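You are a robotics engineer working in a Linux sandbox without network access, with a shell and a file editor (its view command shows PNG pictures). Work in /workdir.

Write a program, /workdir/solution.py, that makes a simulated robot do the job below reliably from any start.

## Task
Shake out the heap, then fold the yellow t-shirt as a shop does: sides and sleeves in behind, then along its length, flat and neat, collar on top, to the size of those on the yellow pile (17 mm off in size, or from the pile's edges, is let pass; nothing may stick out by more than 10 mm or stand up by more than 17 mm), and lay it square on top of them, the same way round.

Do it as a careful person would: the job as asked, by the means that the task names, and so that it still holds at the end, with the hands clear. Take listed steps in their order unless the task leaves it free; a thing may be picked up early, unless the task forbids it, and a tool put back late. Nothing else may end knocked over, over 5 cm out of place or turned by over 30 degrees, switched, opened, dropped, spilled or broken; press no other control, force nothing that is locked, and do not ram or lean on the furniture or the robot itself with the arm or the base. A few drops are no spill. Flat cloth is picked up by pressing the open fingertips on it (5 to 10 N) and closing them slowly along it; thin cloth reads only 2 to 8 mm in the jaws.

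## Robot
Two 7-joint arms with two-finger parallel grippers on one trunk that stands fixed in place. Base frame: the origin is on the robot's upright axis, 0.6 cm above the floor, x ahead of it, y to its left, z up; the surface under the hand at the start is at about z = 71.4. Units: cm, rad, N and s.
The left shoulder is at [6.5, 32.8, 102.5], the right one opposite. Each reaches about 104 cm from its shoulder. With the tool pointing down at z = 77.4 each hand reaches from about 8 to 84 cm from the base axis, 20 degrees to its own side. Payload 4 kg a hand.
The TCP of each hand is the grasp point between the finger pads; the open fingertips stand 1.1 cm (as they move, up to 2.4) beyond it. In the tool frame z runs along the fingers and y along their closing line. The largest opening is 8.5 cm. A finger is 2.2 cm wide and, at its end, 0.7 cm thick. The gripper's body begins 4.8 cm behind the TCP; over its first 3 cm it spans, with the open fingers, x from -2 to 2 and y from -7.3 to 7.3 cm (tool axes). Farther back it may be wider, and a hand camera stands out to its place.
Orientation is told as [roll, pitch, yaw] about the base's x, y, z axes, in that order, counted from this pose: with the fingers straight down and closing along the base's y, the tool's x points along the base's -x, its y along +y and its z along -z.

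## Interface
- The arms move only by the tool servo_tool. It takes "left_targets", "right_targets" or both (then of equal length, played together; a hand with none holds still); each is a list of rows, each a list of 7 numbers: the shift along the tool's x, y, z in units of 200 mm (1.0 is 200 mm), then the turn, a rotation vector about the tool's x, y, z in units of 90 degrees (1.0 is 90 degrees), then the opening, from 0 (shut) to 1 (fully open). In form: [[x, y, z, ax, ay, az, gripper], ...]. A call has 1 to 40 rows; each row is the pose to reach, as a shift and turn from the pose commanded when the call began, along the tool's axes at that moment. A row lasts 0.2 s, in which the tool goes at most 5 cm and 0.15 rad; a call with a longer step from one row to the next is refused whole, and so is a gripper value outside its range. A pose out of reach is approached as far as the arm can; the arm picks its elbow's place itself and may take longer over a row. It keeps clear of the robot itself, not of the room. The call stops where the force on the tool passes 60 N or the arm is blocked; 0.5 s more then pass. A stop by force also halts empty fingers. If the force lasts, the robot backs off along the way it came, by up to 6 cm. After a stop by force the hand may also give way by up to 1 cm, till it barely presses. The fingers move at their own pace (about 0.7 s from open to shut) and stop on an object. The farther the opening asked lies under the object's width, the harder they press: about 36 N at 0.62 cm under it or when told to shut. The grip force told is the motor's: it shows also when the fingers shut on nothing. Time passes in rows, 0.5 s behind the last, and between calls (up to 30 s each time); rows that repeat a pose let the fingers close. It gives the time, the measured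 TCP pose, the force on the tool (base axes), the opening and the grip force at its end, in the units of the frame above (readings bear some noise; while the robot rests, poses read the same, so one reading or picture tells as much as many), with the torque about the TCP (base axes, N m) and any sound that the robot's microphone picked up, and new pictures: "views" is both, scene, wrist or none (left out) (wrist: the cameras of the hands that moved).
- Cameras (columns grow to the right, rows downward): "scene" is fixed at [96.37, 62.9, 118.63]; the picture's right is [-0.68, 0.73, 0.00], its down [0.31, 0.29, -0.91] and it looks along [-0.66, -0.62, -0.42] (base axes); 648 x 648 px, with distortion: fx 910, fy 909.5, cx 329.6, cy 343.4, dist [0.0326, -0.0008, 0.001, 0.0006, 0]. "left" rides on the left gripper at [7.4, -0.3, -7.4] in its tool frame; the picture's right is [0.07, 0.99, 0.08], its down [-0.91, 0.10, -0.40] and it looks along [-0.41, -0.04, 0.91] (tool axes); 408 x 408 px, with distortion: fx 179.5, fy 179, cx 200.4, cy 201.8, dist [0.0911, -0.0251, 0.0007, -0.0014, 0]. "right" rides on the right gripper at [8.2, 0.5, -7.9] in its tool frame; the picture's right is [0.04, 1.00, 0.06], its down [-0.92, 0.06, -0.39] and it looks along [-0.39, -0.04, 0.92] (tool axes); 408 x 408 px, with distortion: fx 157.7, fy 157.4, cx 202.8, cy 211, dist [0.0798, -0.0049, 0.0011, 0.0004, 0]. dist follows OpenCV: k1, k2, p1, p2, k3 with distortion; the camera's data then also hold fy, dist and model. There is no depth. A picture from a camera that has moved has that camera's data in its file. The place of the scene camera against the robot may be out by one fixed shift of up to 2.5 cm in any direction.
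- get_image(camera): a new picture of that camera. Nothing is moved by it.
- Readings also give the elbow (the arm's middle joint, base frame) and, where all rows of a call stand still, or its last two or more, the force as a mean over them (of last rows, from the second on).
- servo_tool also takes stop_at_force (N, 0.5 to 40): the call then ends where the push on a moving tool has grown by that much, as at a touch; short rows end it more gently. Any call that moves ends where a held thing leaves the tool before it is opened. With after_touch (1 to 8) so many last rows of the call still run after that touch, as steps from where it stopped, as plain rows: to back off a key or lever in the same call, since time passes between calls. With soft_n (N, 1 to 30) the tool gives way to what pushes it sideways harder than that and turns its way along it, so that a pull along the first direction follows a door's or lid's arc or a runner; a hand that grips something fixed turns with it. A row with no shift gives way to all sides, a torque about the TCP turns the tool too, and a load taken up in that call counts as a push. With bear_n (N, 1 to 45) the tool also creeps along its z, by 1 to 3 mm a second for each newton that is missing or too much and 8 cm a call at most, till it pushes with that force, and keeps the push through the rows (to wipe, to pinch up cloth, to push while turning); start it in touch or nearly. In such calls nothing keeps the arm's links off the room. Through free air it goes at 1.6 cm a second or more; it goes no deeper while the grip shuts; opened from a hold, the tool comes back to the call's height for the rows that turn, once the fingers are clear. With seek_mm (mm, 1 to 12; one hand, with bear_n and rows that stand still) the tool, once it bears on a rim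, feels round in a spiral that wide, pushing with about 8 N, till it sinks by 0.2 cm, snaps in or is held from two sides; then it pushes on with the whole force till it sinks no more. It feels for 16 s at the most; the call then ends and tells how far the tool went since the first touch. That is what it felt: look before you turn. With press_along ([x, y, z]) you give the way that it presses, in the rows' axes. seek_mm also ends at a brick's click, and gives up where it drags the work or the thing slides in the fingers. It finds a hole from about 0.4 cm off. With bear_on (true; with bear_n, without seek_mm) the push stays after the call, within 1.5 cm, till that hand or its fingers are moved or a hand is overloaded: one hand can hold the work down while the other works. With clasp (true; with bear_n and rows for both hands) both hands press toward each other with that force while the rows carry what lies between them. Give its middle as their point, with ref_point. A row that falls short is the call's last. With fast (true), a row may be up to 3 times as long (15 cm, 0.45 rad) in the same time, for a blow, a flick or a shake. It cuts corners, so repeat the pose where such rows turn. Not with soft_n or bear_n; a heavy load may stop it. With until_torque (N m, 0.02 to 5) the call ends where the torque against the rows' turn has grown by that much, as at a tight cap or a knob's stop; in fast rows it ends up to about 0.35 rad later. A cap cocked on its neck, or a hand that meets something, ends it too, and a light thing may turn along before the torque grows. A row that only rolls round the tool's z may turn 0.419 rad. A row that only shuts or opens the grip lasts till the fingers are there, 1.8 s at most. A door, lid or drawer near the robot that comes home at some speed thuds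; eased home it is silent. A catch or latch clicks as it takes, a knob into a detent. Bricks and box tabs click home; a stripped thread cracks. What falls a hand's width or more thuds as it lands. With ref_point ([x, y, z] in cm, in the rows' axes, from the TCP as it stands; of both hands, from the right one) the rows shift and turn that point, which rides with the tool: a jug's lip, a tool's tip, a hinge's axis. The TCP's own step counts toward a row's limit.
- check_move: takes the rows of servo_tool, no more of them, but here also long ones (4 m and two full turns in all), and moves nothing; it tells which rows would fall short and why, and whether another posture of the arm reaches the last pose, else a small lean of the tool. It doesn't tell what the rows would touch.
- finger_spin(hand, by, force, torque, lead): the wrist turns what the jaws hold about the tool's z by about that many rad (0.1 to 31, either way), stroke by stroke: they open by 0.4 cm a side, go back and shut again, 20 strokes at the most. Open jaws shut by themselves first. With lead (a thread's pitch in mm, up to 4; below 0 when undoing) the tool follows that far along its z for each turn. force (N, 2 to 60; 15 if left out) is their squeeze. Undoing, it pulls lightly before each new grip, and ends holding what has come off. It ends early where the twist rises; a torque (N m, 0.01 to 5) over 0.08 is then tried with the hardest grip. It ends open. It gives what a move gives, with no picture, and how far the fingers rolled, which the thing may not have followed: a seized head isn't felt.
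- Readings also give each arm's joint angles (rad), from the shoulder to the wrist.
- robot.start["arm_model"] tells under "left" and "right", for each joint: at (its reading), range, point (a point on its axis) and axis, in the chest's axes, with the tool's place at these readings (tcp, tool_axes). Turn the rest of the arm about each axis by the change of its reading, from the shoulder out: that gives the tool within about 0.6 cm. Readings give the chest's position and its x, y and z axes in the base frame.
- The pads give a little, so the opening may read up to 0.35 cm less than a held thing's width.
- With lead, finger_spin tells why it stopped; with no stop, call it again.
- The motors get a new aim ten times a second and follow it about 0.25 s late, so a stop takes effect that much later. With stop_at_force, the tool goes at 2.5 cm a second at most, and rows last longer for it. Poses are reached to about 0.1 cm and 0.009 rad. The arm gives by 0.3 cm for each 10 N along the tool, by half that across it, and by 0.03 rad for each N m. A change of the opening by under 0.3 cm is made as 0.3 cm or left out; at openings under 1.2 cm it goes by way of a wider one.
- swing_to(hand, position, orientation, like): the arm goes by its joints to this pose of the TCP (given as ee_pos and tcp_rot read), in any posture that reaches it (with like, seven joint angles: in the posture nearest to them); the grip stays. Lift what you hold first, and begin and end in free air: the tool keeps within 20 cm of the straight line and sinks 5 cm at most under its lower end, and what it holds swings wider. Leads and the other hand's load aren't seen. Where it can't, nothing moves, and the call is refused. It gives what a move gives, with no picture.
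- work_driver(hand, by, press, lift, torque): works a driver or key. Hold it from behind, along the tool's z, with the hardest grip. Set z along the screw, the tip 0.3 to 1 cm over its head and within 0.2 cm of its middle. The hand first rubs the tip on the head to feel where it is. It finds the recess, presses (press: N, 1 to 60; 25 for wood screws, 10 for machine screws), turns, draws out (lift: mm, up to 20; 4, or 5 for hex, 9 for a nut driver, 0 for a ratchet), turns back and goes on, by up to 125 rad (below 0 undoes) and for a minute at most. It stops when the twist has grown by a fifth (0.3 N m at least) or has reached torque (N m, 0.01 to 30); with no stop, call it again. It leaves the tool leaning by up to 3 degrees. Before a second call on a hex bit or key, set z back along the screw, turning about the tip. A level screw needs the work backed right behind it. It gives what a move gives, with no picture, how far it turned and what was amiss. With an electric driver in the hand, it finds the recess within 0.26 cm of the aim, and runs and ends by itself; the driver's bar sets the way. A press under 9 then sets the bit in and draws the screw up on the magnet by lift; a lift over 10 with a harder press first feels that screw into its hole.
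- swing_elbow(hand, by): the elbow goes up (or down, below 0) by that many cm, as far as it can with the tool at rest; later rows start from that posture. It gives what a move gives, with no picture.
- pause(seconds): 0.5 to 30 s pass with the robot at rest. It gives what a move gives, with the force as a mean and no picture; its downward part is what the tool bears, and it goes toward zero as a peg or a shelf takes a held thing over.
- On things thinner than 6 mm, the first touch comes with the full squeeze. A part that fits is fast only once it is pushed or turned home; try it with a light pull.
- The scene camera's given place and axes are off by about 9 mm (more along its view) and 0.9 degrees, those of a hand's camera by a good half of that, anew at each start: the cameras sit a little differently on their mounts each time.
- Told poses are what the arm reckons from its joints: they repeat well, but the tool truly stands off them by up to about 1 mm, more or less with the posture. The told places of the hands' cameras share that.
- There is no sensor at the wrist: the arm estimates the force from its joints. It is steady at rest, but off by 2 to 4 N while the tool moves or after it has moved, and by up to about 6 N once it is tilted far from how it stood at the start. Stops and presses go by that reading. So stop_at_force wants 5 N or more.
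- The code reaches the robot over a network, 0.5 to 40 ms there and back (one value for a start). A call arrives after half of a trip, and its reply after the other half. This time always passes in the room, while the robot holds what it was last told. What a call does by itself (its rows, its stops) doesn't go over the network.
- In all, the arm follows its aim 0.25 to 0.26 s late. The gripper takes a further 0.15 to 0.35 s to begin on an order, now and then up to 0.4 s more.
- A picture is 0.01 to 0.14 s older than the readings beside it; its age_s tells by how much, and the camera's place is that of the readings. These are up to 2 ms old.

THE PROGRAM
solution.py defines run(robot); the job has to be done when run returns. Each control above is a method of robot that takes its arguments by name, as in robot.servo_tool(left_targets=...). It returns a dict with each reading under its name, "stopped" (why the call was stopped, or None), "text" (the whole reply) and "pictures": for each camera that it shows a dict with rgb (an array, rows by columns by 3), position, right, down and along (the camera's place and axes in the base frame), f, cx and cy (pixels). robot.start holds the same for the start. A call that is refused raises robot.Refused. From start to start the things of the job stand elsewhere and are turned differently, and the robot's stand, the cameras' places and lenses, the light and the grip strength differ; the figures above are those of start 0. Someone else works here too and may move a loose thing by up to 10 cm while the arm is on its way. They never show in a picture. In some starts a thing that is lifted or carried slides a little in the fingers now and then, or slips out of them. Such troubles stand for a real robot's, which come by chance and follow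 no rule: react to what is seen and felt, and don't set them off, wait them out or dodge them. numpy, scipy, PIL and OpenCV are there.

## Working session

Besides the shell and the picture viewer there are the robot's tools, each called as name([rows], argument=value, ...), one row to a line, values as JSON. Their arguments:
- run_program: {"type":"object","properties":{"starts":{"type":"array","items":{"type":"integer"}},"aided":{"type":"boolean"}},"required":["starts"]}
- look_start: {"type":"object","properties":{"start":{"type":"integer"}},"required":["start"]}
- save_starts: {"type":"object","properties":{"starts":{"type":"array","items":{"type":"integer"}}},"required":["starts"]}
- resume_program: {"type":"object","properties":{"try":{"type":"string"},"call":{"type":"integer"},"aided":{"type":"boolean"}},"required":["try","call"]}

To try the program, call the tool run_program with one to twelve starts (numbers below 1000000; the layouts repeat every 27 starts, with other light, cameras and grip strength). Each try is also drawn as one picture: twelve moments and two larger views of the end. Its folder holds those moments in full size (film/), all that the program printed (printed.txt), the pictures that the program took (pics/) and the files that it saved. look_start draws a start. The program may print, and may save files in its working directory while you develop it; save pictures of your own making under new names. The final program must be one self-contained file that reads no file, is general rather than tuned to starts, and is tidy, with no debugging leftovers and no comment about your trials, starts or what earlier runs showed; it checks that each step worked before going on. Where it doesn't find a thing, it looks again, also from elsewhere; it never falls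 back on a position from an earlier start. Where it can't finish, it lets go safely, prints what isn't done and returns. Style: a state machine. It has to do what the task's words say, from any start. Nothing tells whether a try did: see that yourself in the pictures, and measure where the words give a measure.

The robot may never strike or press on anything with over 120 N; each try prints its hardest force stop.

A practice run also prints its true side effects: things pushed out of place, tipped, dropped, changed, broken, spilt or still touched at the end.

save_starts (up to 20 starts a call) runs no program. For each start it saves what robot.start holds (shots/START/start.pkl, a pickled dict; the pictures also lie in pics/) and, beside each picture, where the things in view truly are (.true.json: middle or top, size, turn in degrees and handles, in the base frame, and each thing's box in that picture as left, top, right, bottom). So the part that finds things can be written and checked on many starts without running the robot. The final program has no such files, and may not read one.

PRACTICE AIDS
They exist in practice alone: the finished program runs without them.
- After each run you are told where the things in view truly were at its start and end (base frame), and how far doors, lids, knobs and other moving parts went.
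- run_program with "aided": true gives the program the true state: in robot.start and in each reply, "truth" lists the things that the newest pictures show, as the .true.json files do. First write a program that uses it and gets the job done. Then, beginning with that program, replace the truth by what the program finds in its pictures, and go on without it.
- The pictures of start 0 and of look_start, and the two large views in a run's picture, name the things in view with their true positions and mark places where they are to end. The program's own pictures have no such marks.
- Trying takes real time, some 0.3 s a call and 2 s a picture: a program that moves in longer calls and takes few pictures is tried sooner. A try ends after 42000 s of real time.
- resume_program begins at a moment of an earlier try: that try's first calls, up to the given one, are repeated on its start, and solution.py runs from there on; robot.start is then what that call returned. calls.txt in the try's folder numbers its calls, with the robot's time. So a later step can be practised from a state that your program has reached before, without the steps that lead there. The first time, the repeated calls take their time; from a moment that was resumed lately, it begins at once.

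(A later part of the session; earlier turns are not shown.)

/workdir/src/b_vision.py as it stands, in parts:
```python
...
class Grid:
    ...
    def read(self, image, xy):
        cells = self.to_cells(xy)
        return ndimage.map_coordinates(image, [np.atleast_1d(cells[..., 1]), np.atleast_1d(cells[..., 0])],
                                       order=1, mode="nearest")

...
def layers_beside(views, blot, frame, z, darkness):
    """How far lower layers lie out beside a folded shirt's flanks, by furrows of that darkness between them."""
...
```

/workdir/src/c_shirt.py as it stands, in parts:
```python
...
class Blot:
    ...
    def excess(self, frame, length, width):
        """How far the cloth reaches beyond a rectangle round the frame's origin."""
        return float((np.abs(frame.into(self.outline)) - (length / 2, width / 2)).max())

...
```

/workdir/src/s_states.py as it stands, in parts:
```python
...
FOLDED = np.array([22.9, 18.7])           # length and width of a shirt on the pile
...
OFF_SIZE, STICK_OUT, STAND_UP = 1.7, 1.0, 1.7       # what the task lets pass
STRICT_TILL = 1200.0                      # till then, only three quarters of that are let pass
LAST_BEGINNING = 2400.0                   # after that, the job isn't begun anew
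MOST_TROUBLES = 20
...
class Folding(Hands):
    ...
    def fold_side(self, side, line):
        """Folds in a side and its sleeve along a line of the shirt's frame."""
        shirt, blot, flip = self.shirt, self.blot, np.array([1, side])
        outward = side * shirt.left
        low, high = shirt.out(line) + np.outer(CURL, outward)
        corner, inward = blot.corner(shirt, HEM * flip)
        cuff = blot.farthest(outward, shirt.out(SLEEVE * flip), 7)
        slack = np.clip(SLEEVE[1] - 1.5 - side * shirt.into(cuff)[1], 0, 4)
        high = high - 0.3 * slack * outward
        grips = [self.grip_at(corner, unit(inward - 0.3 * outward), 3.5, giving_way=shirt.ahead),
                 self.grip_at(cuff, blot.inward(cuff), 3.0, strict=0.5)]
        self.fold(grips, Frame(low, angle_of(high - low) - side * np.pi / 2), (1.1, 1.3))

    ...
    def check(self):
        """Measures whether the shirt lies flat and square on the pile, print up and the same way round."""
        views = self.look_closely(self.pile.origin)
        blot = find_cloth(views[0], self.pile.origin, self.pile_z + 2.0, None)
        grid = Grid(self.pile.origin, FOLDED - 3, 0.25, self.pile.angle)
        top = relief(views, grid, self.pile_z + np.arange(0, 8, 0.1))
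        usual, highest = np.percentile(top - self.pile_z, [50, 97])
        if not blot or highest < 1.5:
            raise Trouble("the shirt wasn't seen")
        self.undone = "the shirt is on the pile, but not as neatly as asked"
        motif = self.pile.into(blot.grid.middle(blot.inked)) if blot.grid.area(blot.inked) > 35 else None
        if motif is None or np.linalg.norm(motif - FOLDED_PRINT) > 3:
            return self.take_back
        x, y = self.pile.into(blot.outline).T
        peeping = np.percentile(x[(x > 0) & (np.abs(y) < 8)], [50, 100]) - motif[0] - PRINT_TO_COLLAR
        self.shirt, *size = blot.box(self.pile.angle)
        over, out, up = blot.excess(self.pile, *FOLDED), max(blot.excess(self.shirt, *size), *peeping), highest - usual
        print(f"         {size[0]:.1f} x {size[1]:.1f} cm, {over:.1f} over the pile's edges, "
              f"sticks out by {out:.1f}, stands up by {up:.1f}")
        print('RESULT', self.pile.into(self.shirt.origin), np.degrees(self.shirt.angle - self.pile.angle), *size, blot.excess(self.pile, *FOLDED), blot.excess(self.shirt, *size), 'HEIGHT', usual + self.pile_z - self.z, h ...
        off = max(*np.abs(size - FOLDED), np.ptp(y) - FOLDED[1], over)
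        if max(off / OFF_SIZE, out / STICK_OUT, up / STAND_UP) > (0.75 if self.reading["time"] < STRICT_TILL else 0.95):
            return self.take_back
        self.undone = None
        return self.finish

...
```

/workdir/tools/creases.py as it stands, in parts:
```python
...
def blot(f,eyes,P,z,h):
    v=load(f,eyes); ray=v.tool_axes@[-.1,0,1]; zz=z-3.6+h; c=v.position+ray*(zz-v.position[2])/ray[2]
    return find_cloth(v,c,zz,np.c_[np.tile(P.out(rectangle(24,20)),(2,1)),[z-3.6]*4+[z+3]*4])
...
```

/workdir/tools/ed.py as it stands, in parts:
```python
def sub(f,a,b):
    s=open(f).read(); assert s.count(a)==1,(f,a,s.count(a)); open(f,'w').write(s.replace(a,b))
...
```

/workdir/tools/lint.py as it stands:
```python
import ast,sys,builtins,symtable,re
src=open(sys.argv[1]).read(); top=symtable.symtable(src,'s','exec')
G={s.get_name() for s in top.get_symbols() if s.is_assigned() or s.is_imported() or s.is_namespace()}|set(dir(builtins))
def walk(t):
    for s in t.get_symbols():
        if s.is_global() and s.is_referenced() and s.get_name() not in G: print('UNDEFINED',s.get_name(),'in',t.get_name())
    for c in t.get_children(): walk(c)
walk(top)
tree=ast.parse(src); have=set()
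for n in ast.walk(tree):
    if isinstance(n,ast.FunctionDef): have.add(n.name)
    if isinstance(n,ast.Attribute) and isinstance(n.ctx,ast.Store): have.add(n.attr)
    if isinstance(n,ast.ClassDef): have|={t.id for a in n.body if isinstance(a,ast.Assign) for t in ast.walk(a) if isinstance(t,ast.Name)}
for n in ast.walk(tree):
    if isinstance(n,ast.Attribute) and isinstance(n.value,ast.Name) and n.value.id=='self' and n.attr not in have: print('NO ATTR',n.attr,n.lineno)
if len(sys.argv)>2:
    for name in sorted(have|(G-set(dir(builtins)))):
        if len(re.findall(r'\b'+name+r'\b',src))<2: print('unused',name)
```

```bash
cd /workdir && cat src/b_vision.py
```

```text
# ---------------------------------------------------------------- seeing

INNER_SLOPE = 0.6        # of a hand camera's last ray, against the tool's axis, that passes the fingers
RED = 0.55               # log(red / green) over the table's that parts the print's red from the cloth


class Eye:
    """What has been learnt about one hand's camera."""

    def __init__(self):
        self.mount = np.zeros(6)            # shift and turn from the told place, in its own axes
        self.table_tint = np.zeros(2)       # log(red / green), log(green / blue)
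        self.cloth_tint = 0.85              # log(green / blue) of the cloth over the table's
        self.outer_slope = 0.4              # of its last ray on the side away from the fingers


class View:
    """A picture of a hand's camera, with the camera's place."""

    def __init__(self, picture, eye, tool_axes):
        self.rgb = np.asarray(picture["rgb"])
        self.eye = eye
        self.tool_axes = tool_axes
        self.told = (np.array(picture["position"], float),
                     np.array([picture["right"], picture["down"], picture["along"]], float).T)
        self.matrix = np.array([[picture["f"], 0, picture["cx"]],
                                [0, picture.get("fy", picture["f"]), picture["cy"]], [0, 0, 1]], float)
        self.dist = np.array(picture.get("dist", np.zeros(5)), float)
        self.logs = np.log(cv2.GaussianBlur(self.rgb.astype(np.float32), (0, 0), 0.7) + 4)
        self.remount(eye.mount)

    def remount(self, mount):
        position, axes = self.told
        self.position = position + axes @ mount[:3]
        self.axes = axes @ cv2.Rodrigues(mount[3:])[0]

    def pixels(self, points):
        """Where points of the base frame show; far outside the picture if they don't."""
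        local = (points - self.position.astype(points.dtype)) @ self.axes.astype(points.dtype)
        depth = np.maximum(local[..., 2], 0.1)
        x, y = local[..., 0] / depth, local[..., 1] / depth
        k1, k2, p1, p2, k3 = self.dist.tolist()
        r2 = np.minimum(x * x + y * y, 4.0)
        gain = 1 + r2 * (k1 + r2 * (k2 + r2 * k3))
        (fx, _, cx), (_, fy, cy) = self.matrix[:2].tolist()
        u = fx * (x * gain + 2 * p1 * x * y + p2 * (r2 + 2 * x * x)) + cx
        v = fy * (y * gain + 2 * p2 * x * y + p1 * (r2 + 2 * y * y)) + cy
        return np.stack([np.where(r2 < 3.0, u, -1000), v], -1)

    def clear(self):
        """The part of the picture that the hand itself doesn't hide."""
        ray = self.tool_axes @ [-INNER_SLOPE, 0, 1]
        mask = np.zeros(self.rgb.shape[:2], np.float32)
        mask[2:int(self.pixels(self.position + ray)[1]), 2:-2] = 1
        return mask

    def outer_slope(self):
        slopes = np.arange(0.1, 0.8, 0.01)
        rows = self.pixels(self.position + np.c_[slopes, 0 * slopes, 0 * slopes + 1] @ self.tool_axes.T)[:, 1]
        return slopes[np.argmin(np.abs(rows - 12))]

    def tints(self):
        """How much redder and how much yellower than the table each pixel is."""
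        red, green, blue = np.moveaxis(self.logs, -1, 0)
        redder, yellower = self.eye.table_tint.tolist()
        return red - green - redder, green - blue - yellower

    def yellowness(self):
        """About 1 on the cloth and 0 on the table."""
        redder, yellower = self.tints()
        share = (1 - np.exp(-yellower)) / float(1 - np.exp(-self.eye.cloth_tint))
        hue = (redder < np.minimum(0.7 * yellower, RED)) & (redder > -0.12)
        return np.where(hue, share, np.minimum(share, 0)).astype(np.float32)

    def redness(self):
        return (self.tints()[0] > RED).astype(np.float32)

    def bareness(self):
        """1 where the picture is smooth and has the table's colour."""
        redder, yellower = (cv2.GaussianBlur(t, (0, 0), 1.5) for t in self.tints())
        rough = ndimage.gaussian_gradient_magnitude(self.logs[..., 2], 1.2)
        return ((np.abs(redder) < 0.07) & (np.abs(yellower) < 0.15) & (rough < 0.035)).astype(np.float32)


class Grid:
    """A map of a level rectangle seen from above; its rows run against the way `up`."""

    def __init__(self, centre, size, cell, up=0.0):
        self.cell = cell
        self.shape = (int(size[0] / cell), int(size[1] / cell))
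        self.steps = -cell * np.array([across(heading(up)), heading(up)])
        self.corner = np.asarray(centre[:2]) - np.array(self.shape[::-1]) / 2 @ self.steps
        rows, cols = np.indices(self.shape)
        self.points = self.to_xy(np.stack([cols, rows], -1)).astype(np.float32)

    def to_xy(self, cells):
        return self.corner + np.asarray(cells, float) @ self.steps

    def to_cells(self, xy):
        return (np.asarray(xy) - self.corner) @ self.steps.T / self.cell ** 2

    def draw(self, view, z, *images):
        """Images of the view, laid on the level z."""
        uv = view.pixels(np.dstack([self.points, np.full(self.shape, z, np.float32)])).astype(np.float32)
        return [cv2.remap(image, uv, None, cv2.INTER_LINEAR) for image in images]

    def read(self, image, xy):
        cells = self.to_cells(xy)
        return ndimage.map_coordinates(image, [np.atleast_1d(cells[..., 1]), np.atleast_1d(cells[..., 0])],
                                       order=1, mode="nearest")

    def fill(self, polygon):
        corners = np.round(16 * self.to_cells(polygon)).astype(np.int32)
        return cv2.fillPoly(np.zeros(self.shape, np.uint8), [corners], 1, shift=4) > 0

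    def depth(self, mask):
        """How far inside the mask each cell lies; below 0 outside."""
        inside = cv2.distanceTransform(mask.astype(np.uint8), cv2.DIST_L2, 5)
        outside = cv2.distanceTransform((~mask).astype(np.uint8), cv2.DIST_L2, 5)
        return self.cell * np.clip(np.where(mask, inside - 0.5, 0.5 - outside), -1e4, 1e4)

    def grown(self, mask, by):
        return self.depth(mask) > -by

    def area(self, mask):
        return np.count_nonzero(mask) * self.cell ** 2

    def patches(self, mask, least):
        """The connected parts of the mask with at least that area, largest first."""
        _, labels, stats, _ = cv2.connectedComponentsWithStats(mask.astype(np.uint8), connectivity=4)
        areas = stats[1:, cv2.CC_STAT_AREA] * self.cell ** 2
        return [labels == k + 1 for k in np.argsort(-areas) if areas[k] >= least]

    def middle(self, mask):
        return self.points[mask].mean(0, dtype=float)

    def outline(self, mask):
        contours = cv2.findContours(mask.astype(np.uint8), cv2.RETR_EXTERNAL, cv2.CHAIN_APPROX_NONE)[0]
        return self.to_xy(max(contours, key=len)[:, 0])

    def hull(self, mask):
        return self.to_xy(cv2.convexHull(cv2.findNonZero(mask.astype(np.uint8)))[:, 0])


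class Frame:
    """A place and a bearing on the table; its coordinates are (ahead, to the left)."""

    def __init__(self, origin, angle):
        self.origin, self.angle = np.array(origin[:2], float), float(angle)
        self.ahead = heading(angle)
        self.left = across(self.ahead)

    def out(self, local):
        return self.origin + np.asarray(local, float) @ np.array([self.ahead, self.left])

    def into(self, xy):
        return (np.asarray(xy, float) - self.origin) @ np.array([self.ahead, self.left]).T

    @staticmethod
    def matching(local, xy):
        """The frame that brings the local points nearest to the seen ones."""
        a, b = local - local.mean(0), xy - xy.mean(0)
        angle = np.arctan2((a[:, 0] * b[:, 1] - a[:, 1] * b[:, 0]).sum(), (a * b).sum())
        return Frame(xy.mean(0) - Frame((0, 0), angle).out(local.mean(0)), angle)


# The print's white spots (small hub, window, large hub) from a folded shirt's middle, collar ahead.
PRINT_SPOTS = np.array([[-6.1, -3.6], [-0.5, 2.35], [-5.0, 3.0]])


def find_prints(view, centre, span, z):
    """The white spots of each whole print that lies flat on the level z."""
    grid = Grid(centre, (span, span), max(0.15, span / 600))
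    yellow, red, blue = grid.draw(view, z, view.yellowness(), view.redness(), view.rgb[..., 2].astype(np.float32))
    found = []
    for cloth in grid.patches(yellow > 0.5, 150):
        inner = grid.fill(grid.outline(cloth)) & ~cloth
        if grid.area(inner) < 25 or grid.area(inner & (red > 0.5)) < 3:
            continue
        white = inner & (blue > 0.4 * np.median(blue[cloth]) + 0.6 * np.percentile(blue[inner], 95))
        spots = np.array([grid.middle(s) for s in grid.patches(white, 0.3)[:3]])
        if len(spots) < 3:
            continue
        spots = spots[np.argsort(np.linalg.norm(np.roll(spots, 1, 0) - np.roll(spots, 2, 0), axis=1))]
        if np.abs(Frame.matching(PRINT_SPOTS, spots).out(PRINT_SPOTS) - spots).max() < 0.8:
            found.append(spots)
    return found


def learn_colours(view, pile, z):
    """Takes the tints of table and cloth for the view's camera from the pile and its surroundings."""
    grid = Grid(pile.origin, (44, 44), 0.4)
    logs, clear = grid.draw(view, z, view.logs, view.clear())
    depth = grid.depth(grid.fill(pile.out(rectangle(21, 18))))
    tints = -np.diff(logs, axis=2)
    ring, top = (clear > 0.99) & (depth < -4) & (depth > -8), (clear > 0.99) & (depth > 1) & (depth < 3)
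    if grid.area(ring) > 100 and grid.area(top) > 30:
        view.eye.table_tint = np.median(tints[ring], 0)
        view.eye.cloth_tint = float(np.median(tints[top][:, 1]) - view.eye.table_tint[1])


Sighting = namedtuple("Sighting", "view spots pixels")


def calibrate(sightings, z, felt_z=None):
    """Fits the cameras' mounts and the spots' place to the sightings; gives the spots and their height."""
    eyes = list(dict.fromkeys(s.view.eye for s in sightings))
    spread = np.tile([0.4, 0.4, 0.8, 0.008, 0.008, 0.008], len(eyes))

    def misfit(x):
        points = np.c_[x[:6].reshape(3, 2), [x[6]] * 3]
        errors = [x[7:] / spread, [(x[6] - z) / 2 if felt_z is None else (x[6] - felt_z) / 0.1]]
        for view, _, pixels in sightings:
            view.remount(x[7:].reshape(-1, 6)[eyes.index(view.eye)])
            errors.append((view.pixels(points) - pixels).ravel() / 0.3)
        return np.concatenate(errors)

    guess = np.r_[np.median([s.spots for s in sightings], 0).ravel(), z, 0 * spread]
    fit = optimize.least_squares(misfit, guess, loss="soft_l1", max_nfev=80)
    if np.abs(fit.fun).max() > 8:
        return None
    for eye, mount in zip(eyes, fit.x[7:].reshape(-1, 6)):
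        eye.mount = mount
    return fit.x[:6].reshape(3, 2), float(fit.x[6])


class Table:
    """The table's top round the shirt: where it is bare, and its near edge."""

    def __init__(self, views, heap, z):
        self.grid = grid = Grid(heap, (130, 130), 0.5)
        near = np.linalg.norm(grid.points - heap, axis=2)
        bare, cloth = np.zeros(grid.shape, bool), np.zeros(grid.shape, bool)
        for view in views:
            smooth, yellow = grid.draw(view, z, view.bareness() * view.clear(), view.yellowness())
            for patch in grid.patches(grid.grown(smooth > 0.5, -0.7), 500):
                if near[patch].min() < 20:
                    bare |= grid.grown(patch, 1.2)
            for patch in grid.patches(yellow > 0.6, 80):
                if near[patch].min() < 5:
                    cloth |= grid.fill(grid.hull(patch))
        if grid.area(bare) < 1000:
            raise Trouble("the table round the shirt wasn't seen")
        hull = grid.hull(bare)
        self.top = grid.depth(grid.fill(hull))
        free = (bare | grid.grown(cloth, 3.5)) & (self.top > 0)
        self.free = ~np.any(grid.patches(~free, 8), 0)
        self.room = grid.depth(self.free)
        self.edge = self.near_edge(grid.outline(self.top > 0), grid.depth(bare), heap)
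        self.clear = grid.depth(self.free | (self.edge.into(grid.points)[..., 0] < 2.5))

    def off_things(self, xy):
        """How far these places lie from the other things."""
        return self.grid.read(self.clear, xy)

    def near_edge(self, rim, bare_depth, heap):
        """A frame on the edge that faces the robot, pointing across the table."""
        rim = rim[self.grid.read(bare_depth, rim) > -0.8]
        best = (0, None)
        for angle in angle_of(heap) + np.radians(np.arange(-60, 60, 1.0)):
            offsets = rim @ heading(angle)
            on = offsets < offsets.min() + 1.5
            best = max(best, (on.sum(), on), key=lambda b: b[0])
        points = rim[best[1]]
        ahead = np.linalg.svd(points - points.mean(0), full_matrices=False)[2][1]
        ahead *= np.sign(ahead @ (heap - points.mean(0)))
        return Frame(heap - ((heap - points.mean(0)) @ ahead) * ahead, angle_of(ahead))


def find_heap(views, pile, z):
    """The middle of the largest yellow patch that lies on bare table and isn't the pile, or None."""
    grid = Grid((60, 0), (110, 190), 0.5)
    best = (0, None)
    for view in views:
        yellow, bare = grid.draw(view, z + 3, view.yellowness() * view.clear(), view.bareness())
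        yellow[grid.fill(pile.out(rectangle(27, 23)))] = 0
        for patch in grid.patches(yellow > 0.7, 80):
            ring = grid.grown(patch, 6) & ~grid.grown(patch, 3)
            if bare[ring].mean() > 0.35:
                best = max(best, (grid.area(patch), grid.middle(patch)), key=lambda b: b[0])
    return best[1]


def find_cloth(view, centre, z, hidden):
    """The largest yellow silhouette on the level z, without the box whose corners are given; or None."""
    grid = Grid(centre, (84, 84), 0.2)
    yellow, red, green = grid.draw(view, z, view.yellowness(), view.redness(), view.logs[..., 1])
    if hidden is not None:
        rays = hidden - view.position
        shadow = view.position[:2] + rays[:, :2] * (z - view.position[2]) / rays[:, 2:]
        yellow[grid.fill(cv2.convexHull(shadow.astype(np.float32))[:, 0])] = 0
    patches = grid.patches(yellow > 0.55, 30)
    if not patches:
        return None
    mask = grid.fill(grid.outline(patches[0]))
    inked = np.zeros_like(mask)
    for hole in grid.patches(grid.grown(grid.grown(mask, 6), -6) & ~patches[0], 0.5):
        if grid.area(hole & (red > 0.5)) > max(0.3, 0.08 * grid.area(hole)):
            inked |= hole
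    return Blot(grid, mask | inked, inked, inked & (red < 0.1) & (green < np.median(green[mask]) - 0.5))


def relief(views, grid, levels):
    """For each cell, the level at which the grain of the cloth matches best between the views."""
    def blurred(image, by):
        return cv2.GaussianBlur(image, (0, 0), by)

    def likeness(a, b):
        ab, aa, bb = (blurred(image, 1 / grid.cell) for image in (a * b, a * a, b * b))
        return ab / np.sqrt(aa * bb + 1e-6)

    grains = []
    for view in views:
        shade = np.log(view.rgb[..., :2].mean(2, dtype=np.float32) + 4)
        grain = blurred(shade, 0.6) - blurred(shade, 2.5)
        grains.append(grain / np.sqrt(blurred(grain * grain, 3) + 1e-5))
    matches = []
    for z in levels:
        drawn = [grid.draw(view, z, grain)[0] for view, grain in zip(views, grains)]
        matches.append(sum(likeness(*pair) for pair in combinations(drawn, 2)))
    return levels[np.argmax(matches, 0)]


def layers_beside(views, blot, frame, z, darkness):
    """How far lower layers lie out beside a folded shirt's flanks, by furrows of that darkness between them."""
    grid = Grid(frame.origin, (14, 24), 0.1, frame.angle)
    shades = [grid.draw(view, z, view.logs[..., 1])[0] for view in views]
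    dark = [cv2.dilate(cv2.morphologyEx(s, cv2.MORPH_BLACKHAT, np.ones((1, 13))), np.ones((1, 3))) for s in shades]
    dark = cv2.blur(np.mean(dark, 0), (1, 30))
    furrows = grid.points[(dark > darkness) & (dark == cv2.dilate(dark, np.ones((1, 13))))]
    off_print = blot.grid.read(blot.grid.depth(blot.inked), furrows) < -1.2
    return blot.inside(furrows)[off_print & (np.abs(frame.into(furrows)[:, 1]) > 6.2)].max(initial=0)
```

```bash
cd /workdir && cat src/c_shirt.py | head -60 && cat tools/ed.py && cat final.sh mk.sh
```

```text
# ---------------------------------------------------------------- the shirt's shape

# Its frame has the origin at the hem's middle and the collar ahead.
HEM, ARMPIT, CUFF, SLEEVE, SHOULDER, COLLAR, NECK = HALF_SHIRT = np.array(
    [[0, 15.85], [25.8, 15.85], [25.0, 20.2], [32.6, 24.5], [40.0, 13.4], [43.5, 5.2], [42.4, 2.0]])
MIRROR = np.array([1, -1])
HEM_CORNERS = np.array([HEM, HEM * MIRROR])
SHIRT = np.r_[HALF_SHIRT, HALF_SHIRT[::-1] * MIRROR]


def dotted(polygon, spacing):
    """Evenly spaced points round a closed polygon."""
    ring = np.r_[polygon, polygon[:1]]
    way = np.r_[0, np.cumsum(np.linalg.norm(np.diff(ring, axis=0), axis=1))]
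    marks = np.linspace(0, way[-1], int(way[-1] / spacing), endpoint=False)
    return np.c_[np.interp(marks, way, ring[:, 0]), np.interp(marks, way, ring[:, 1])]


RIM = dotted(SHIRT, 0.7)
LOWER_RIM = RIM[RIM[:, 0] < 19]
BODY_RIM = RIM[(np.abs(RIM[:, 1]) < 16) & (RIM[:, 0] > 4)]
CREASE = np.array([[0.0, 7.6], [40.0, 9.25]])       # narrower below, so that the hem stays hidden


class Blot:
    """The cloth's silhouette on the table, with what shows of its print and of the print's dark wheels."""

    def __init__(self, grid, mask, inked, wheels):
        self.grid, self.mask, self.inked, self.wheels = grid, mask, inked, wheels
        self.depth = grid.depth(mask)
        self.outline = grid.outline(mask)
        self.middle, self.area = grid.middle(mask), grid.area(mask)

    def inside(self, xy):
        return self.grid.read(self.depth, xy).astype(float)

    def fit(self, rim, guess):
        """The frame near the guess that lays the most of these rim points on the outline."""
        x = np.r_[guess.origin, guess.angle]
        for scale in (1.5, 0.3):
            x = optimize.least_squares(lambda x: self.inside(Frame(x, x[2]).out(rim)), x, loss="cauchy",
                                       f_scale=scale, jac=lambda x: self.slopes(rim, x), max_nfev=30).x
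        return Frame(x, x[2])

    def slopes(self, rim, x):
        xy = Frame(x, x[2]).out(rim)
        gx, gy = ((self.inside(xy + d) - self.inside(xy - d)) / 0.8 for d in 0.4 * np.eye(2))
        return np.c_[gx, gy, gy * (xy[:, 0] - x[0]) - gx * (xy[:, 1] - x[1])]

    def agreement(self, rim, frame, within=1.0):
        return float(np.mean(np.abs(self.inside(frame.out(rim))) < within))

    def flank(self, frame, line):
        """The ends of a line that runs along the frame, moved sideways onto the outline."""
        x, y = frame.into(self.outline).T
        on = (x > line[0, 0] + 3) & (x < line[1, 0] - 3) & (y * line[0, 1] > 0)
        return np.c_[line[:, 0], np.polyval(np.polyfit(x[on], y[on], 1), line[:, 0])]

def sub(f,a,b):
    s=open(f).read(); assert s.count(a)==1,(f,a,s.count(a)); open(f,'w').write(s.replace(a,b))
def between(f,a,b,new):
    s=open(f).read(); i=s.index(a); j=s.index(b,i) if b else len(s); open(f,'w').write(s[:i]+new+s[j:])
A,B,C,M,N,S=['/workdir/src/'+n+'.py' for n in 'a_motion b_vision c_shirt m_bench n_hands s_states'.split()]
#!/bin/bash
cd /workdir; cat src/[a-y]_*.py | grep -v '#DEV$' > solution.py; python3 tools/lint.py solution.py u; awk 'length>124{print FILENAME": "FNR" "length}' solution.py; wc -l solution.py; md5sum solution.py; date
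#!/bin/bash
cd /workdir; cat src/[a-y]_*.py exp/dev.py exp/lib.py exp/$1.py > solution.py; python3 tools/lint.py solution.py; date
```

```bash
cd /workdir && cat > /tmp/e.py <<'EOF'
exec(open('tools/ed.py').read())
sub(S, """        over, out, up = blot.excess(self.pile, *FOLDED), max(blot.excess(self.shirt, *size), *peeping), highest - usual
""", """        share, darkness = STRICT if self.reading["time"] < STRICT_TILL else LENIENT
        beside = layers_beside(views, blot, self.shirt, self.pile_z + 2.8, darkness)
        over, up = blot.excess(self.pile, *FOLDED), highest - usual
        out = max(blot.excess(self.shirt, *size), *peeping, beside)
""")
sub(S, """> (0.75 if self.reading["time"] < STRICT_TILL else 0.95):""", """> share:""")
sub(S, """STRICT_TILL = 1200.0                      # till then, only three quarters of that are let pass
""", """STRICT, LENIENT = (0.75, 0.14), (0.95, 0.2)         # the share of that let pass; how dark a furrow between layers is
STRICT_TILL = 1200.0                      # till then, the strict measure holds
""")
sub(S, "high = high - 0.3 * slack * outward", "high = high - 0.2 * slack * outward")
sub(C, "CREASE = np.array([[0.0, 7.6], [40.0, 9.25]])       #", "CREASE = np.array([[0.0, 7.45], [40.0, 9.35]])      #")
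EOF
python3 /tmp/e.py && ./mk.sh f2 && (time OMP_NUM_THREADS=1 timeout 560 python3 tools/mock.py 0 2 5 12 15 20 21 25 2>&1 | grep -a -E "DONE|Error|Traceback" )
```

```text
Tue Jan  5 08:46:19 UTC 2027
0 t=341 cpu=16 finish 26          the shirt didn't lie neatly on the pile          the shirt didn't lie neatly on the pile DONE True
2 t=349 cpu=15 finish 26          the shirt didn't lie neatly on the pile          the shirt didn't lie neatly on the pile DONE True
5 t=330 cpu=15 finish 26          the shirt didn't lie neatly on the pile          the shirt didn't lie neatly on the pile DONE True
12 t=340 cpu=14 finish 26          the shirt didn't lie neatly on the pile          the shirt didn't lie neatly on the pile DONE True
15 t=329 cpu=15 finish 26          the shirt didn't lie neatly on the pile          the shirt didn't lie neatly on the pile DONE True
20 t=345 cpu=14 finish 26          the shirt didn't lie neatly on the pile          the shirt didn't lie neatly on the pile DONE True
21 t=342 cpu=14 finish 26          the shirt didn't lie neatly on the pile          the shirt didn't lie neatly on the pile DONE True
25 t=330 cpu=15 finish 26          the shirt didn't lie neatly on the pile          the shirt didn't lie neatly on the pile DONE True
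real	1m0.233s
user	1m52.863s
sys	0m4.548s
```

```bash
cd /workdir && cat tools/mock.py | head -150
```

```text
"""Kinematic stand-in for the robot with a flat drawn scene; only for finding slips in the code."""
import pickle,json,sys,os,runpy,numpy as np,cv2,time
from scipy.spatial.transform import Rotation as Rot
def hd(a): return np.array([np.cos(a),np.sin(a)])
def tf(o,a,P): return np.array(o[:2])+np.array(P,float)@np.array([hd(a),hd(a+np.pi/2)])
def rect(l,w): return np.array([[1,1],[1,-1],[-1,-1],[-1,1]])*[l/2,w/2]
HALF=[(0,0),(0,15.85),(25.8,15.85),(25,20.2),(32.6,24.5),(40,13.4),(43.5,5.2),(42.4,0)]
TEE=np.array(HALF+[(x,-y) for x,y in HALF[-2:0:-1]])-[21.5,0]
class Mock:
    class Refused(Exception): pass
    def __init__(s,start,S):
        s.S=S; s.start=d=pickle.load(open(f'/workdir/shots/{start}/start.pkl','rb'))
        L=json.load(open('/workdir/tools/layouts.json'))[str(start%27)]; s.L=L; s.z=L['z']
        s.p={h:np.array(d[h+'_ee_pos']) for h in('left','right')}; s.R={h:Rot.from_euler('xyz',d[h+'_tcp_rot']).as_matrix()*[-1,1,-1] for h in s.p}; s.g={h:1. for h in s.p}
        s.t=0; s.arm={h:S['Arm'](d['arm_model'][h],np.array(d['chest position'])) for h in s.p}
        s.cloth=[tf(L['heap'],0,[hd(a)*(9+2*np.sin(3*a)) for a in np.arange(0,6.2,.3)])]; s.corners=s.cloth[0][:4]; s.face=None; s.on_release=None; s.rays={}; s.warn=[]
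    def flat(s,o,a,face=False):
        s.cloth=[tf(o,a,TEE)]; s.corners=s.cloth[0][[1,-1,-4,4]]; s.face=(tf(o,a,[9,0]),a) if face else None
    def reply(s,**k):
        o=dict(stopped=None,text='',time=round(s.t,1),pictures={})
        d=s.p['left']-s.p['right']; T=max(0,np.linalg.norm(d)-40)*2*(s.g['left']+s.g['right']<.02)
        for h in s.p:
            o[h+'_ee_pos']=s.p[h].round(2).tolist(); o[h+'_tcp_rot']=Rot.from_matrix(s.R[h]*[-1,1,-1]).as_euler('xyz').round(3).tolist()
            o[h+'_contact_force']=((1 if h=='right' else -1)*T*d/np.linalg.norm(d)).round(1).tolist(); o[h+'_opening']=round(max(.3,s.g[h]*8.5),2); o[h+'_grasp_force']=0; o[h+'_joint angles']=[.4]*7
        return o
    def aspose(s,h):
        m=object.__new__(s.S['Motion']); m.reading=s.reply(); m.arm=s.arm; return m,m.measured(h)
    def servo_tool(s,**k):
        R={h:np.array(k[h+'_targets']) for h in s.p if h+'_targets' in k}; n={len(r) for r in R.values()}; assert len(n)==1 and 1<=min(n)<=40
        json.dumps(k); f=3 if k.get('fast') else 1; p0=dict(s.p); R0=dict(s.R)
        for i in range(min(n)):
            for h,r in R.items():
                p=p0[h]+R0[h]@r[i,:3]*20; Q=R0[h]@Rot.from_rotvec(r[i,3:6]*np.pi/2).as_matrix()
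                if np.linalg.norm(p-s.p[h])>5*f or Rot.from_matrix(Q.T@s.R[h]).magnitude()>.15*f or not 0<=r[i,6]<=1: s.p=p0; s.R=R0; s.warn.append('REFUSED step'); raise s.Refused('step too long')
                if s.g[h]<.01 and r[i,6]>.1 and s.on_release: s.on_release(s,h)
                s.p[h],s.R[h],s.g[h]=p,Q,r[i,6]
            P={h:s.aspose(h)[1] for h in s.p}; m=s.aspose('left')[0]; m.at=P
            for h in R:
                q=s.arm[h].joints(P[h]); W=np.linalg.norm(s.p[h]-31*s.R[h][:,2]-s.arm[h].shoulder)
                if (q is None and not 25<W<73.3) or (q is not None and (np.abs(q)>s.arm[h].limits+.02).any()): s.warn.append(f'reach {h} t={s.t:.1f} {P[h].round(2)} {W:.1f} {q}')
                if P[h][2]<s.z-1: s.warn.append(f'low {h} {P[h]}')
            if m.clearance(P)<0: s.warn.append(f'clash t={s.t:.1f} {m.clearance(P):.1f}')
            s.t+=.2
        if 'bear_n' in k:
            for h in R:
                P=s.aspose(h)[1]; dz=s.S['fingertips'](P)[:,2].min()-s.z
                if dz<3: s.p[h]=s.p[h]-s.R[h][:,2]*dz/s.R[h][2,2]
        s.t+=.5; return s.reply()
    def swing_to(s,hand,position,orientation,like=None):
        s.p[hand]=np.array(position); s.R[hand]=Rot.from_euler('xyz',orientation).as_matrix()*[-1,1,-1]; s.t+=5; return s.reply()
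    def pause(s,seconds): s.t+=seconds; return s.reply()
    def get_image(s,camera):
        h=camera; p=dict(s.start['pictures'][h]); R0=Rot.from_euler('xyz',s.start[h+'_tcp_rot']).as_matrix()*[-1,1,-1]; M=s.R[h]@R0.T
        p['position']=s.p[h]+M@(p['position']-s.start[h+'_ee_pos'])
        for a in('right','down','along'): p[a]=M@p[a]
        K=np.array([[p['f'],0,p['cx']],[0,p['fy'],p['cy']],[0,0,1]])
        if h not in s.rays: s.rays[h]=cv2.undistortPoints(np.indices((408,408))[::-1].reshape(2,-1).T[:,None].astype('f8').copy(),K,p['dist']).reshape(408,408,2)
        r=s.rays[h][...,:1]*p['right']+s.rays[h][...,1:]*p['down']+p['along']; L=s.L
        im=np.zeros((408,408,3),'f4')+(150,110,90)
        def layer(z,shapes):
            T=np.zeros((1100,1600,4),'u1')
            for P,c in shapes: cv2.fillPoly(T,[np.round(((np.array(P)+[0,110])*7)[:,::-1]*8).astype('i4')],(*c,255),shift=3)
            X=p['position']+r*((z-p['position'][2])/np.minimum(r[...,2:],-1e-3))
            o=cv2.remap(cv2.blur(T,(3,3)),((X[...,1]+110)*7).astype('f4'),(X[...,0]*7).astype('f4'),cv2.INTER_LINEAR).astype('f4')
            im[:]=im*(1-o[...,3:]/255)+o[...,:3]*(1+.05*np.sin(X[...,:1]*3.1+2*np.sin(X[...,1:2]*.9))*np.sin(X[...,1:2]*2.7+2*np.sin(X[...,:1]*.7))*(z>s.z+2))
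        C=lambda c,r:[np.array(c)+r*hd(a) for a in np.arange(0,6.28,.2)]
        def prt(o,a): return [(tf(o,a,P),c) for P,c in((rect(3.5,4.3)+(-.5,2.35),(190,50,40)),(rect(2.8,6.5)+(-3.7,-2),(190,50,40)),(C((-5,3),2.8),(50,45,40)),(C((-6.1,-3.6),1.9),(50,45,40)),(C((-5,3),1.3),(200,200,195)),(C((-6.1,-3.6),.75),(200,200,195)),(rect(2.1,2.7)+(-.5,2.35),(190,200,210)))]
        Y=(175,140,55); E=L['edge']
        layer(s.z,[(tf(E,E[2],rect(70,124)+(35,0)),(125,125,125)),(tf(L['tray'],E[2],rect(28.4,27.4)),(110,70,55)),(tf(L['tray'],E[2],rect(16,26)+(36,-24)),(220,190,180))])
        layer(s.z+.5,[(P,Y) for P in s.cloth]+(prt(*s.face) if s.face else []))
        pl=L['pile']; layer(s.z+3.7,[(tf(pl,pl[2],rect(21.4,18)),Y)]+prt(pl,pl[2]))
        if getattr(s,'last',0) in('check','take_back','finish'): layer(s.z+6.3,[(tf(pl,pl[2],rect(22.4,18.2)),Y)]+[(tf(pl,pl[2],rect(3,3)+(7,9.3*k)),Y) for k in (1,-1)[s.checks-1:]]+prt(np.array(pl[:2])+1.5*hd(pl[2]),pl[2]))
        p['rgb']=np.clip(im+np.random.randn(408,408,3),0,255).astype('u1')
        c3=np.c_[s.corners,[s.z]*4].round(1).tolist()
        return dict(stopped=None,text='taken',pictures={h:p},truth=[dict(name='yellow t-shirt',own_corners=c3,neck=c3[0],lies_open=0,top_z=0,centre=c3[0])])
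    def state(s,b,name):
        last=getattr(s,'last',None); s.last=name; s.trace=getattr(s,'trace',[])+[name]; a=s.L['edge'][2]
        tips={h:(s.p[h]+2.4*s.R[h][:,2])[:2] for h in s.p}; mid=(tips['left']+tips['right'])/2
        if last=='spread':
            T=TEE.copy(); T[:,0]=np.minimum(T[:,0],10); s.cloth=[tf(mid-9*hd(a),a,T)]; s.face=None; s.lifts=0
        if last=='lift_by_hem' and name in('sort_out','change_corners'):
            s.lifts+=1; s.pose=(b.laid.out((21.5,0)),b.laid.angle); s.flat(*s.pose,face=s.lifts==1); s.T=TEE.copy()
        def later(T):
            s.T=T
            def rel(s,h): s.cloth=[tf(*s.pose,s.T)]
            s.on_release=rel
        s.on_release=None
        if name.endswith('_side'):
            T=s.T.copy(); k=1 if 'first' in name else -1; T[T[:,1]==13.4*k,0]=20.1; T[:,1]=k*np.minimum(k*T[:,1],8.7); later(T)
            if k>0:
                p0=s.pose
                def rel(s,h): s.pose=(p0[0]+0*hd(p0[1]+np.pi/2),p0[1]); s.cloth=[tf(*s.pose,s.T)]
                s.on_release=rel
        if name=='fold_length':
            T=s.T.copy(); T[:,0]=np.maximum(T[:,0],-.2); later(T)
        if name=='check': s.cloth=[]; s.checks=getattr(s,'checks',0)+1
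def one(st):
    d=f'/tmp/mock/{st}'; os.system(f'rm -rf {d}'); os.makedirs(d); os.chdir(d); os.environ['START']=str(st)
    S=runpy.run_path('/workdir/solution.py'); m=Mock(st,S); t0=time.time()
    try: S['run'](m)
    except Exception as e:
        import traceback; m.warn.insert(0,traceback.format_exc()[-330:])
    L=open('log.txt').read().split('\n')
    return ' '.join([str(st),'t=%.0f cpu=%.0f'%(m.t,time.time()-t0),m.trace[-1],str(len(m.trace))]+[l[5:12] if l[0]=='P' else l[5:13] if l[:5]=='SIDE ' else l for l in L if l.startswith(('SIDE sl','DONE','TUCK')) or (l.startswith('         ') and l[9:10].isalpha())])[:330]+''.join('\n    '+w[:700] for w in m.warn[::max(1,len(m.warn)//2)][:3])
if __name__=='__main__':
    import multiprocessing as mp
    with mp.Pool(min(os.cpu_count(),8)) as P:
        for r in P.imap(one,list(map(int,sys.argv[1:]))): print(r,flush=True)
```

```bash
cd /workdir && cp -r src old/v26 && ./final.sh && awk 'length>120{print FNR": "length}' solution.py; cp solution.py old/solution_031.py; grep -n -i -E "DEV|debug|trial|mark\(|snap\(" solution.py
```

```text
unused ARMPIT
unused CUFF
unused LEAN_Y
unused NECK
unused SHOULDER
unused X
1671 solution.py
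ce78bf0bb11b942d22e76076df9594ac  solution.py
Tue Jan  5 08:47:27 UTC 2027
1030:        cloth, trials = Frame((0, 0), angle_of(toward)), []
1039:                trials.append((cost + wrung + 0.03 * (twist * turned) ** 2, p, shut,
1042:        for cost, p, shut, twist, lying, hanging in sorted(trials, key=lambda t: t[0]):
```

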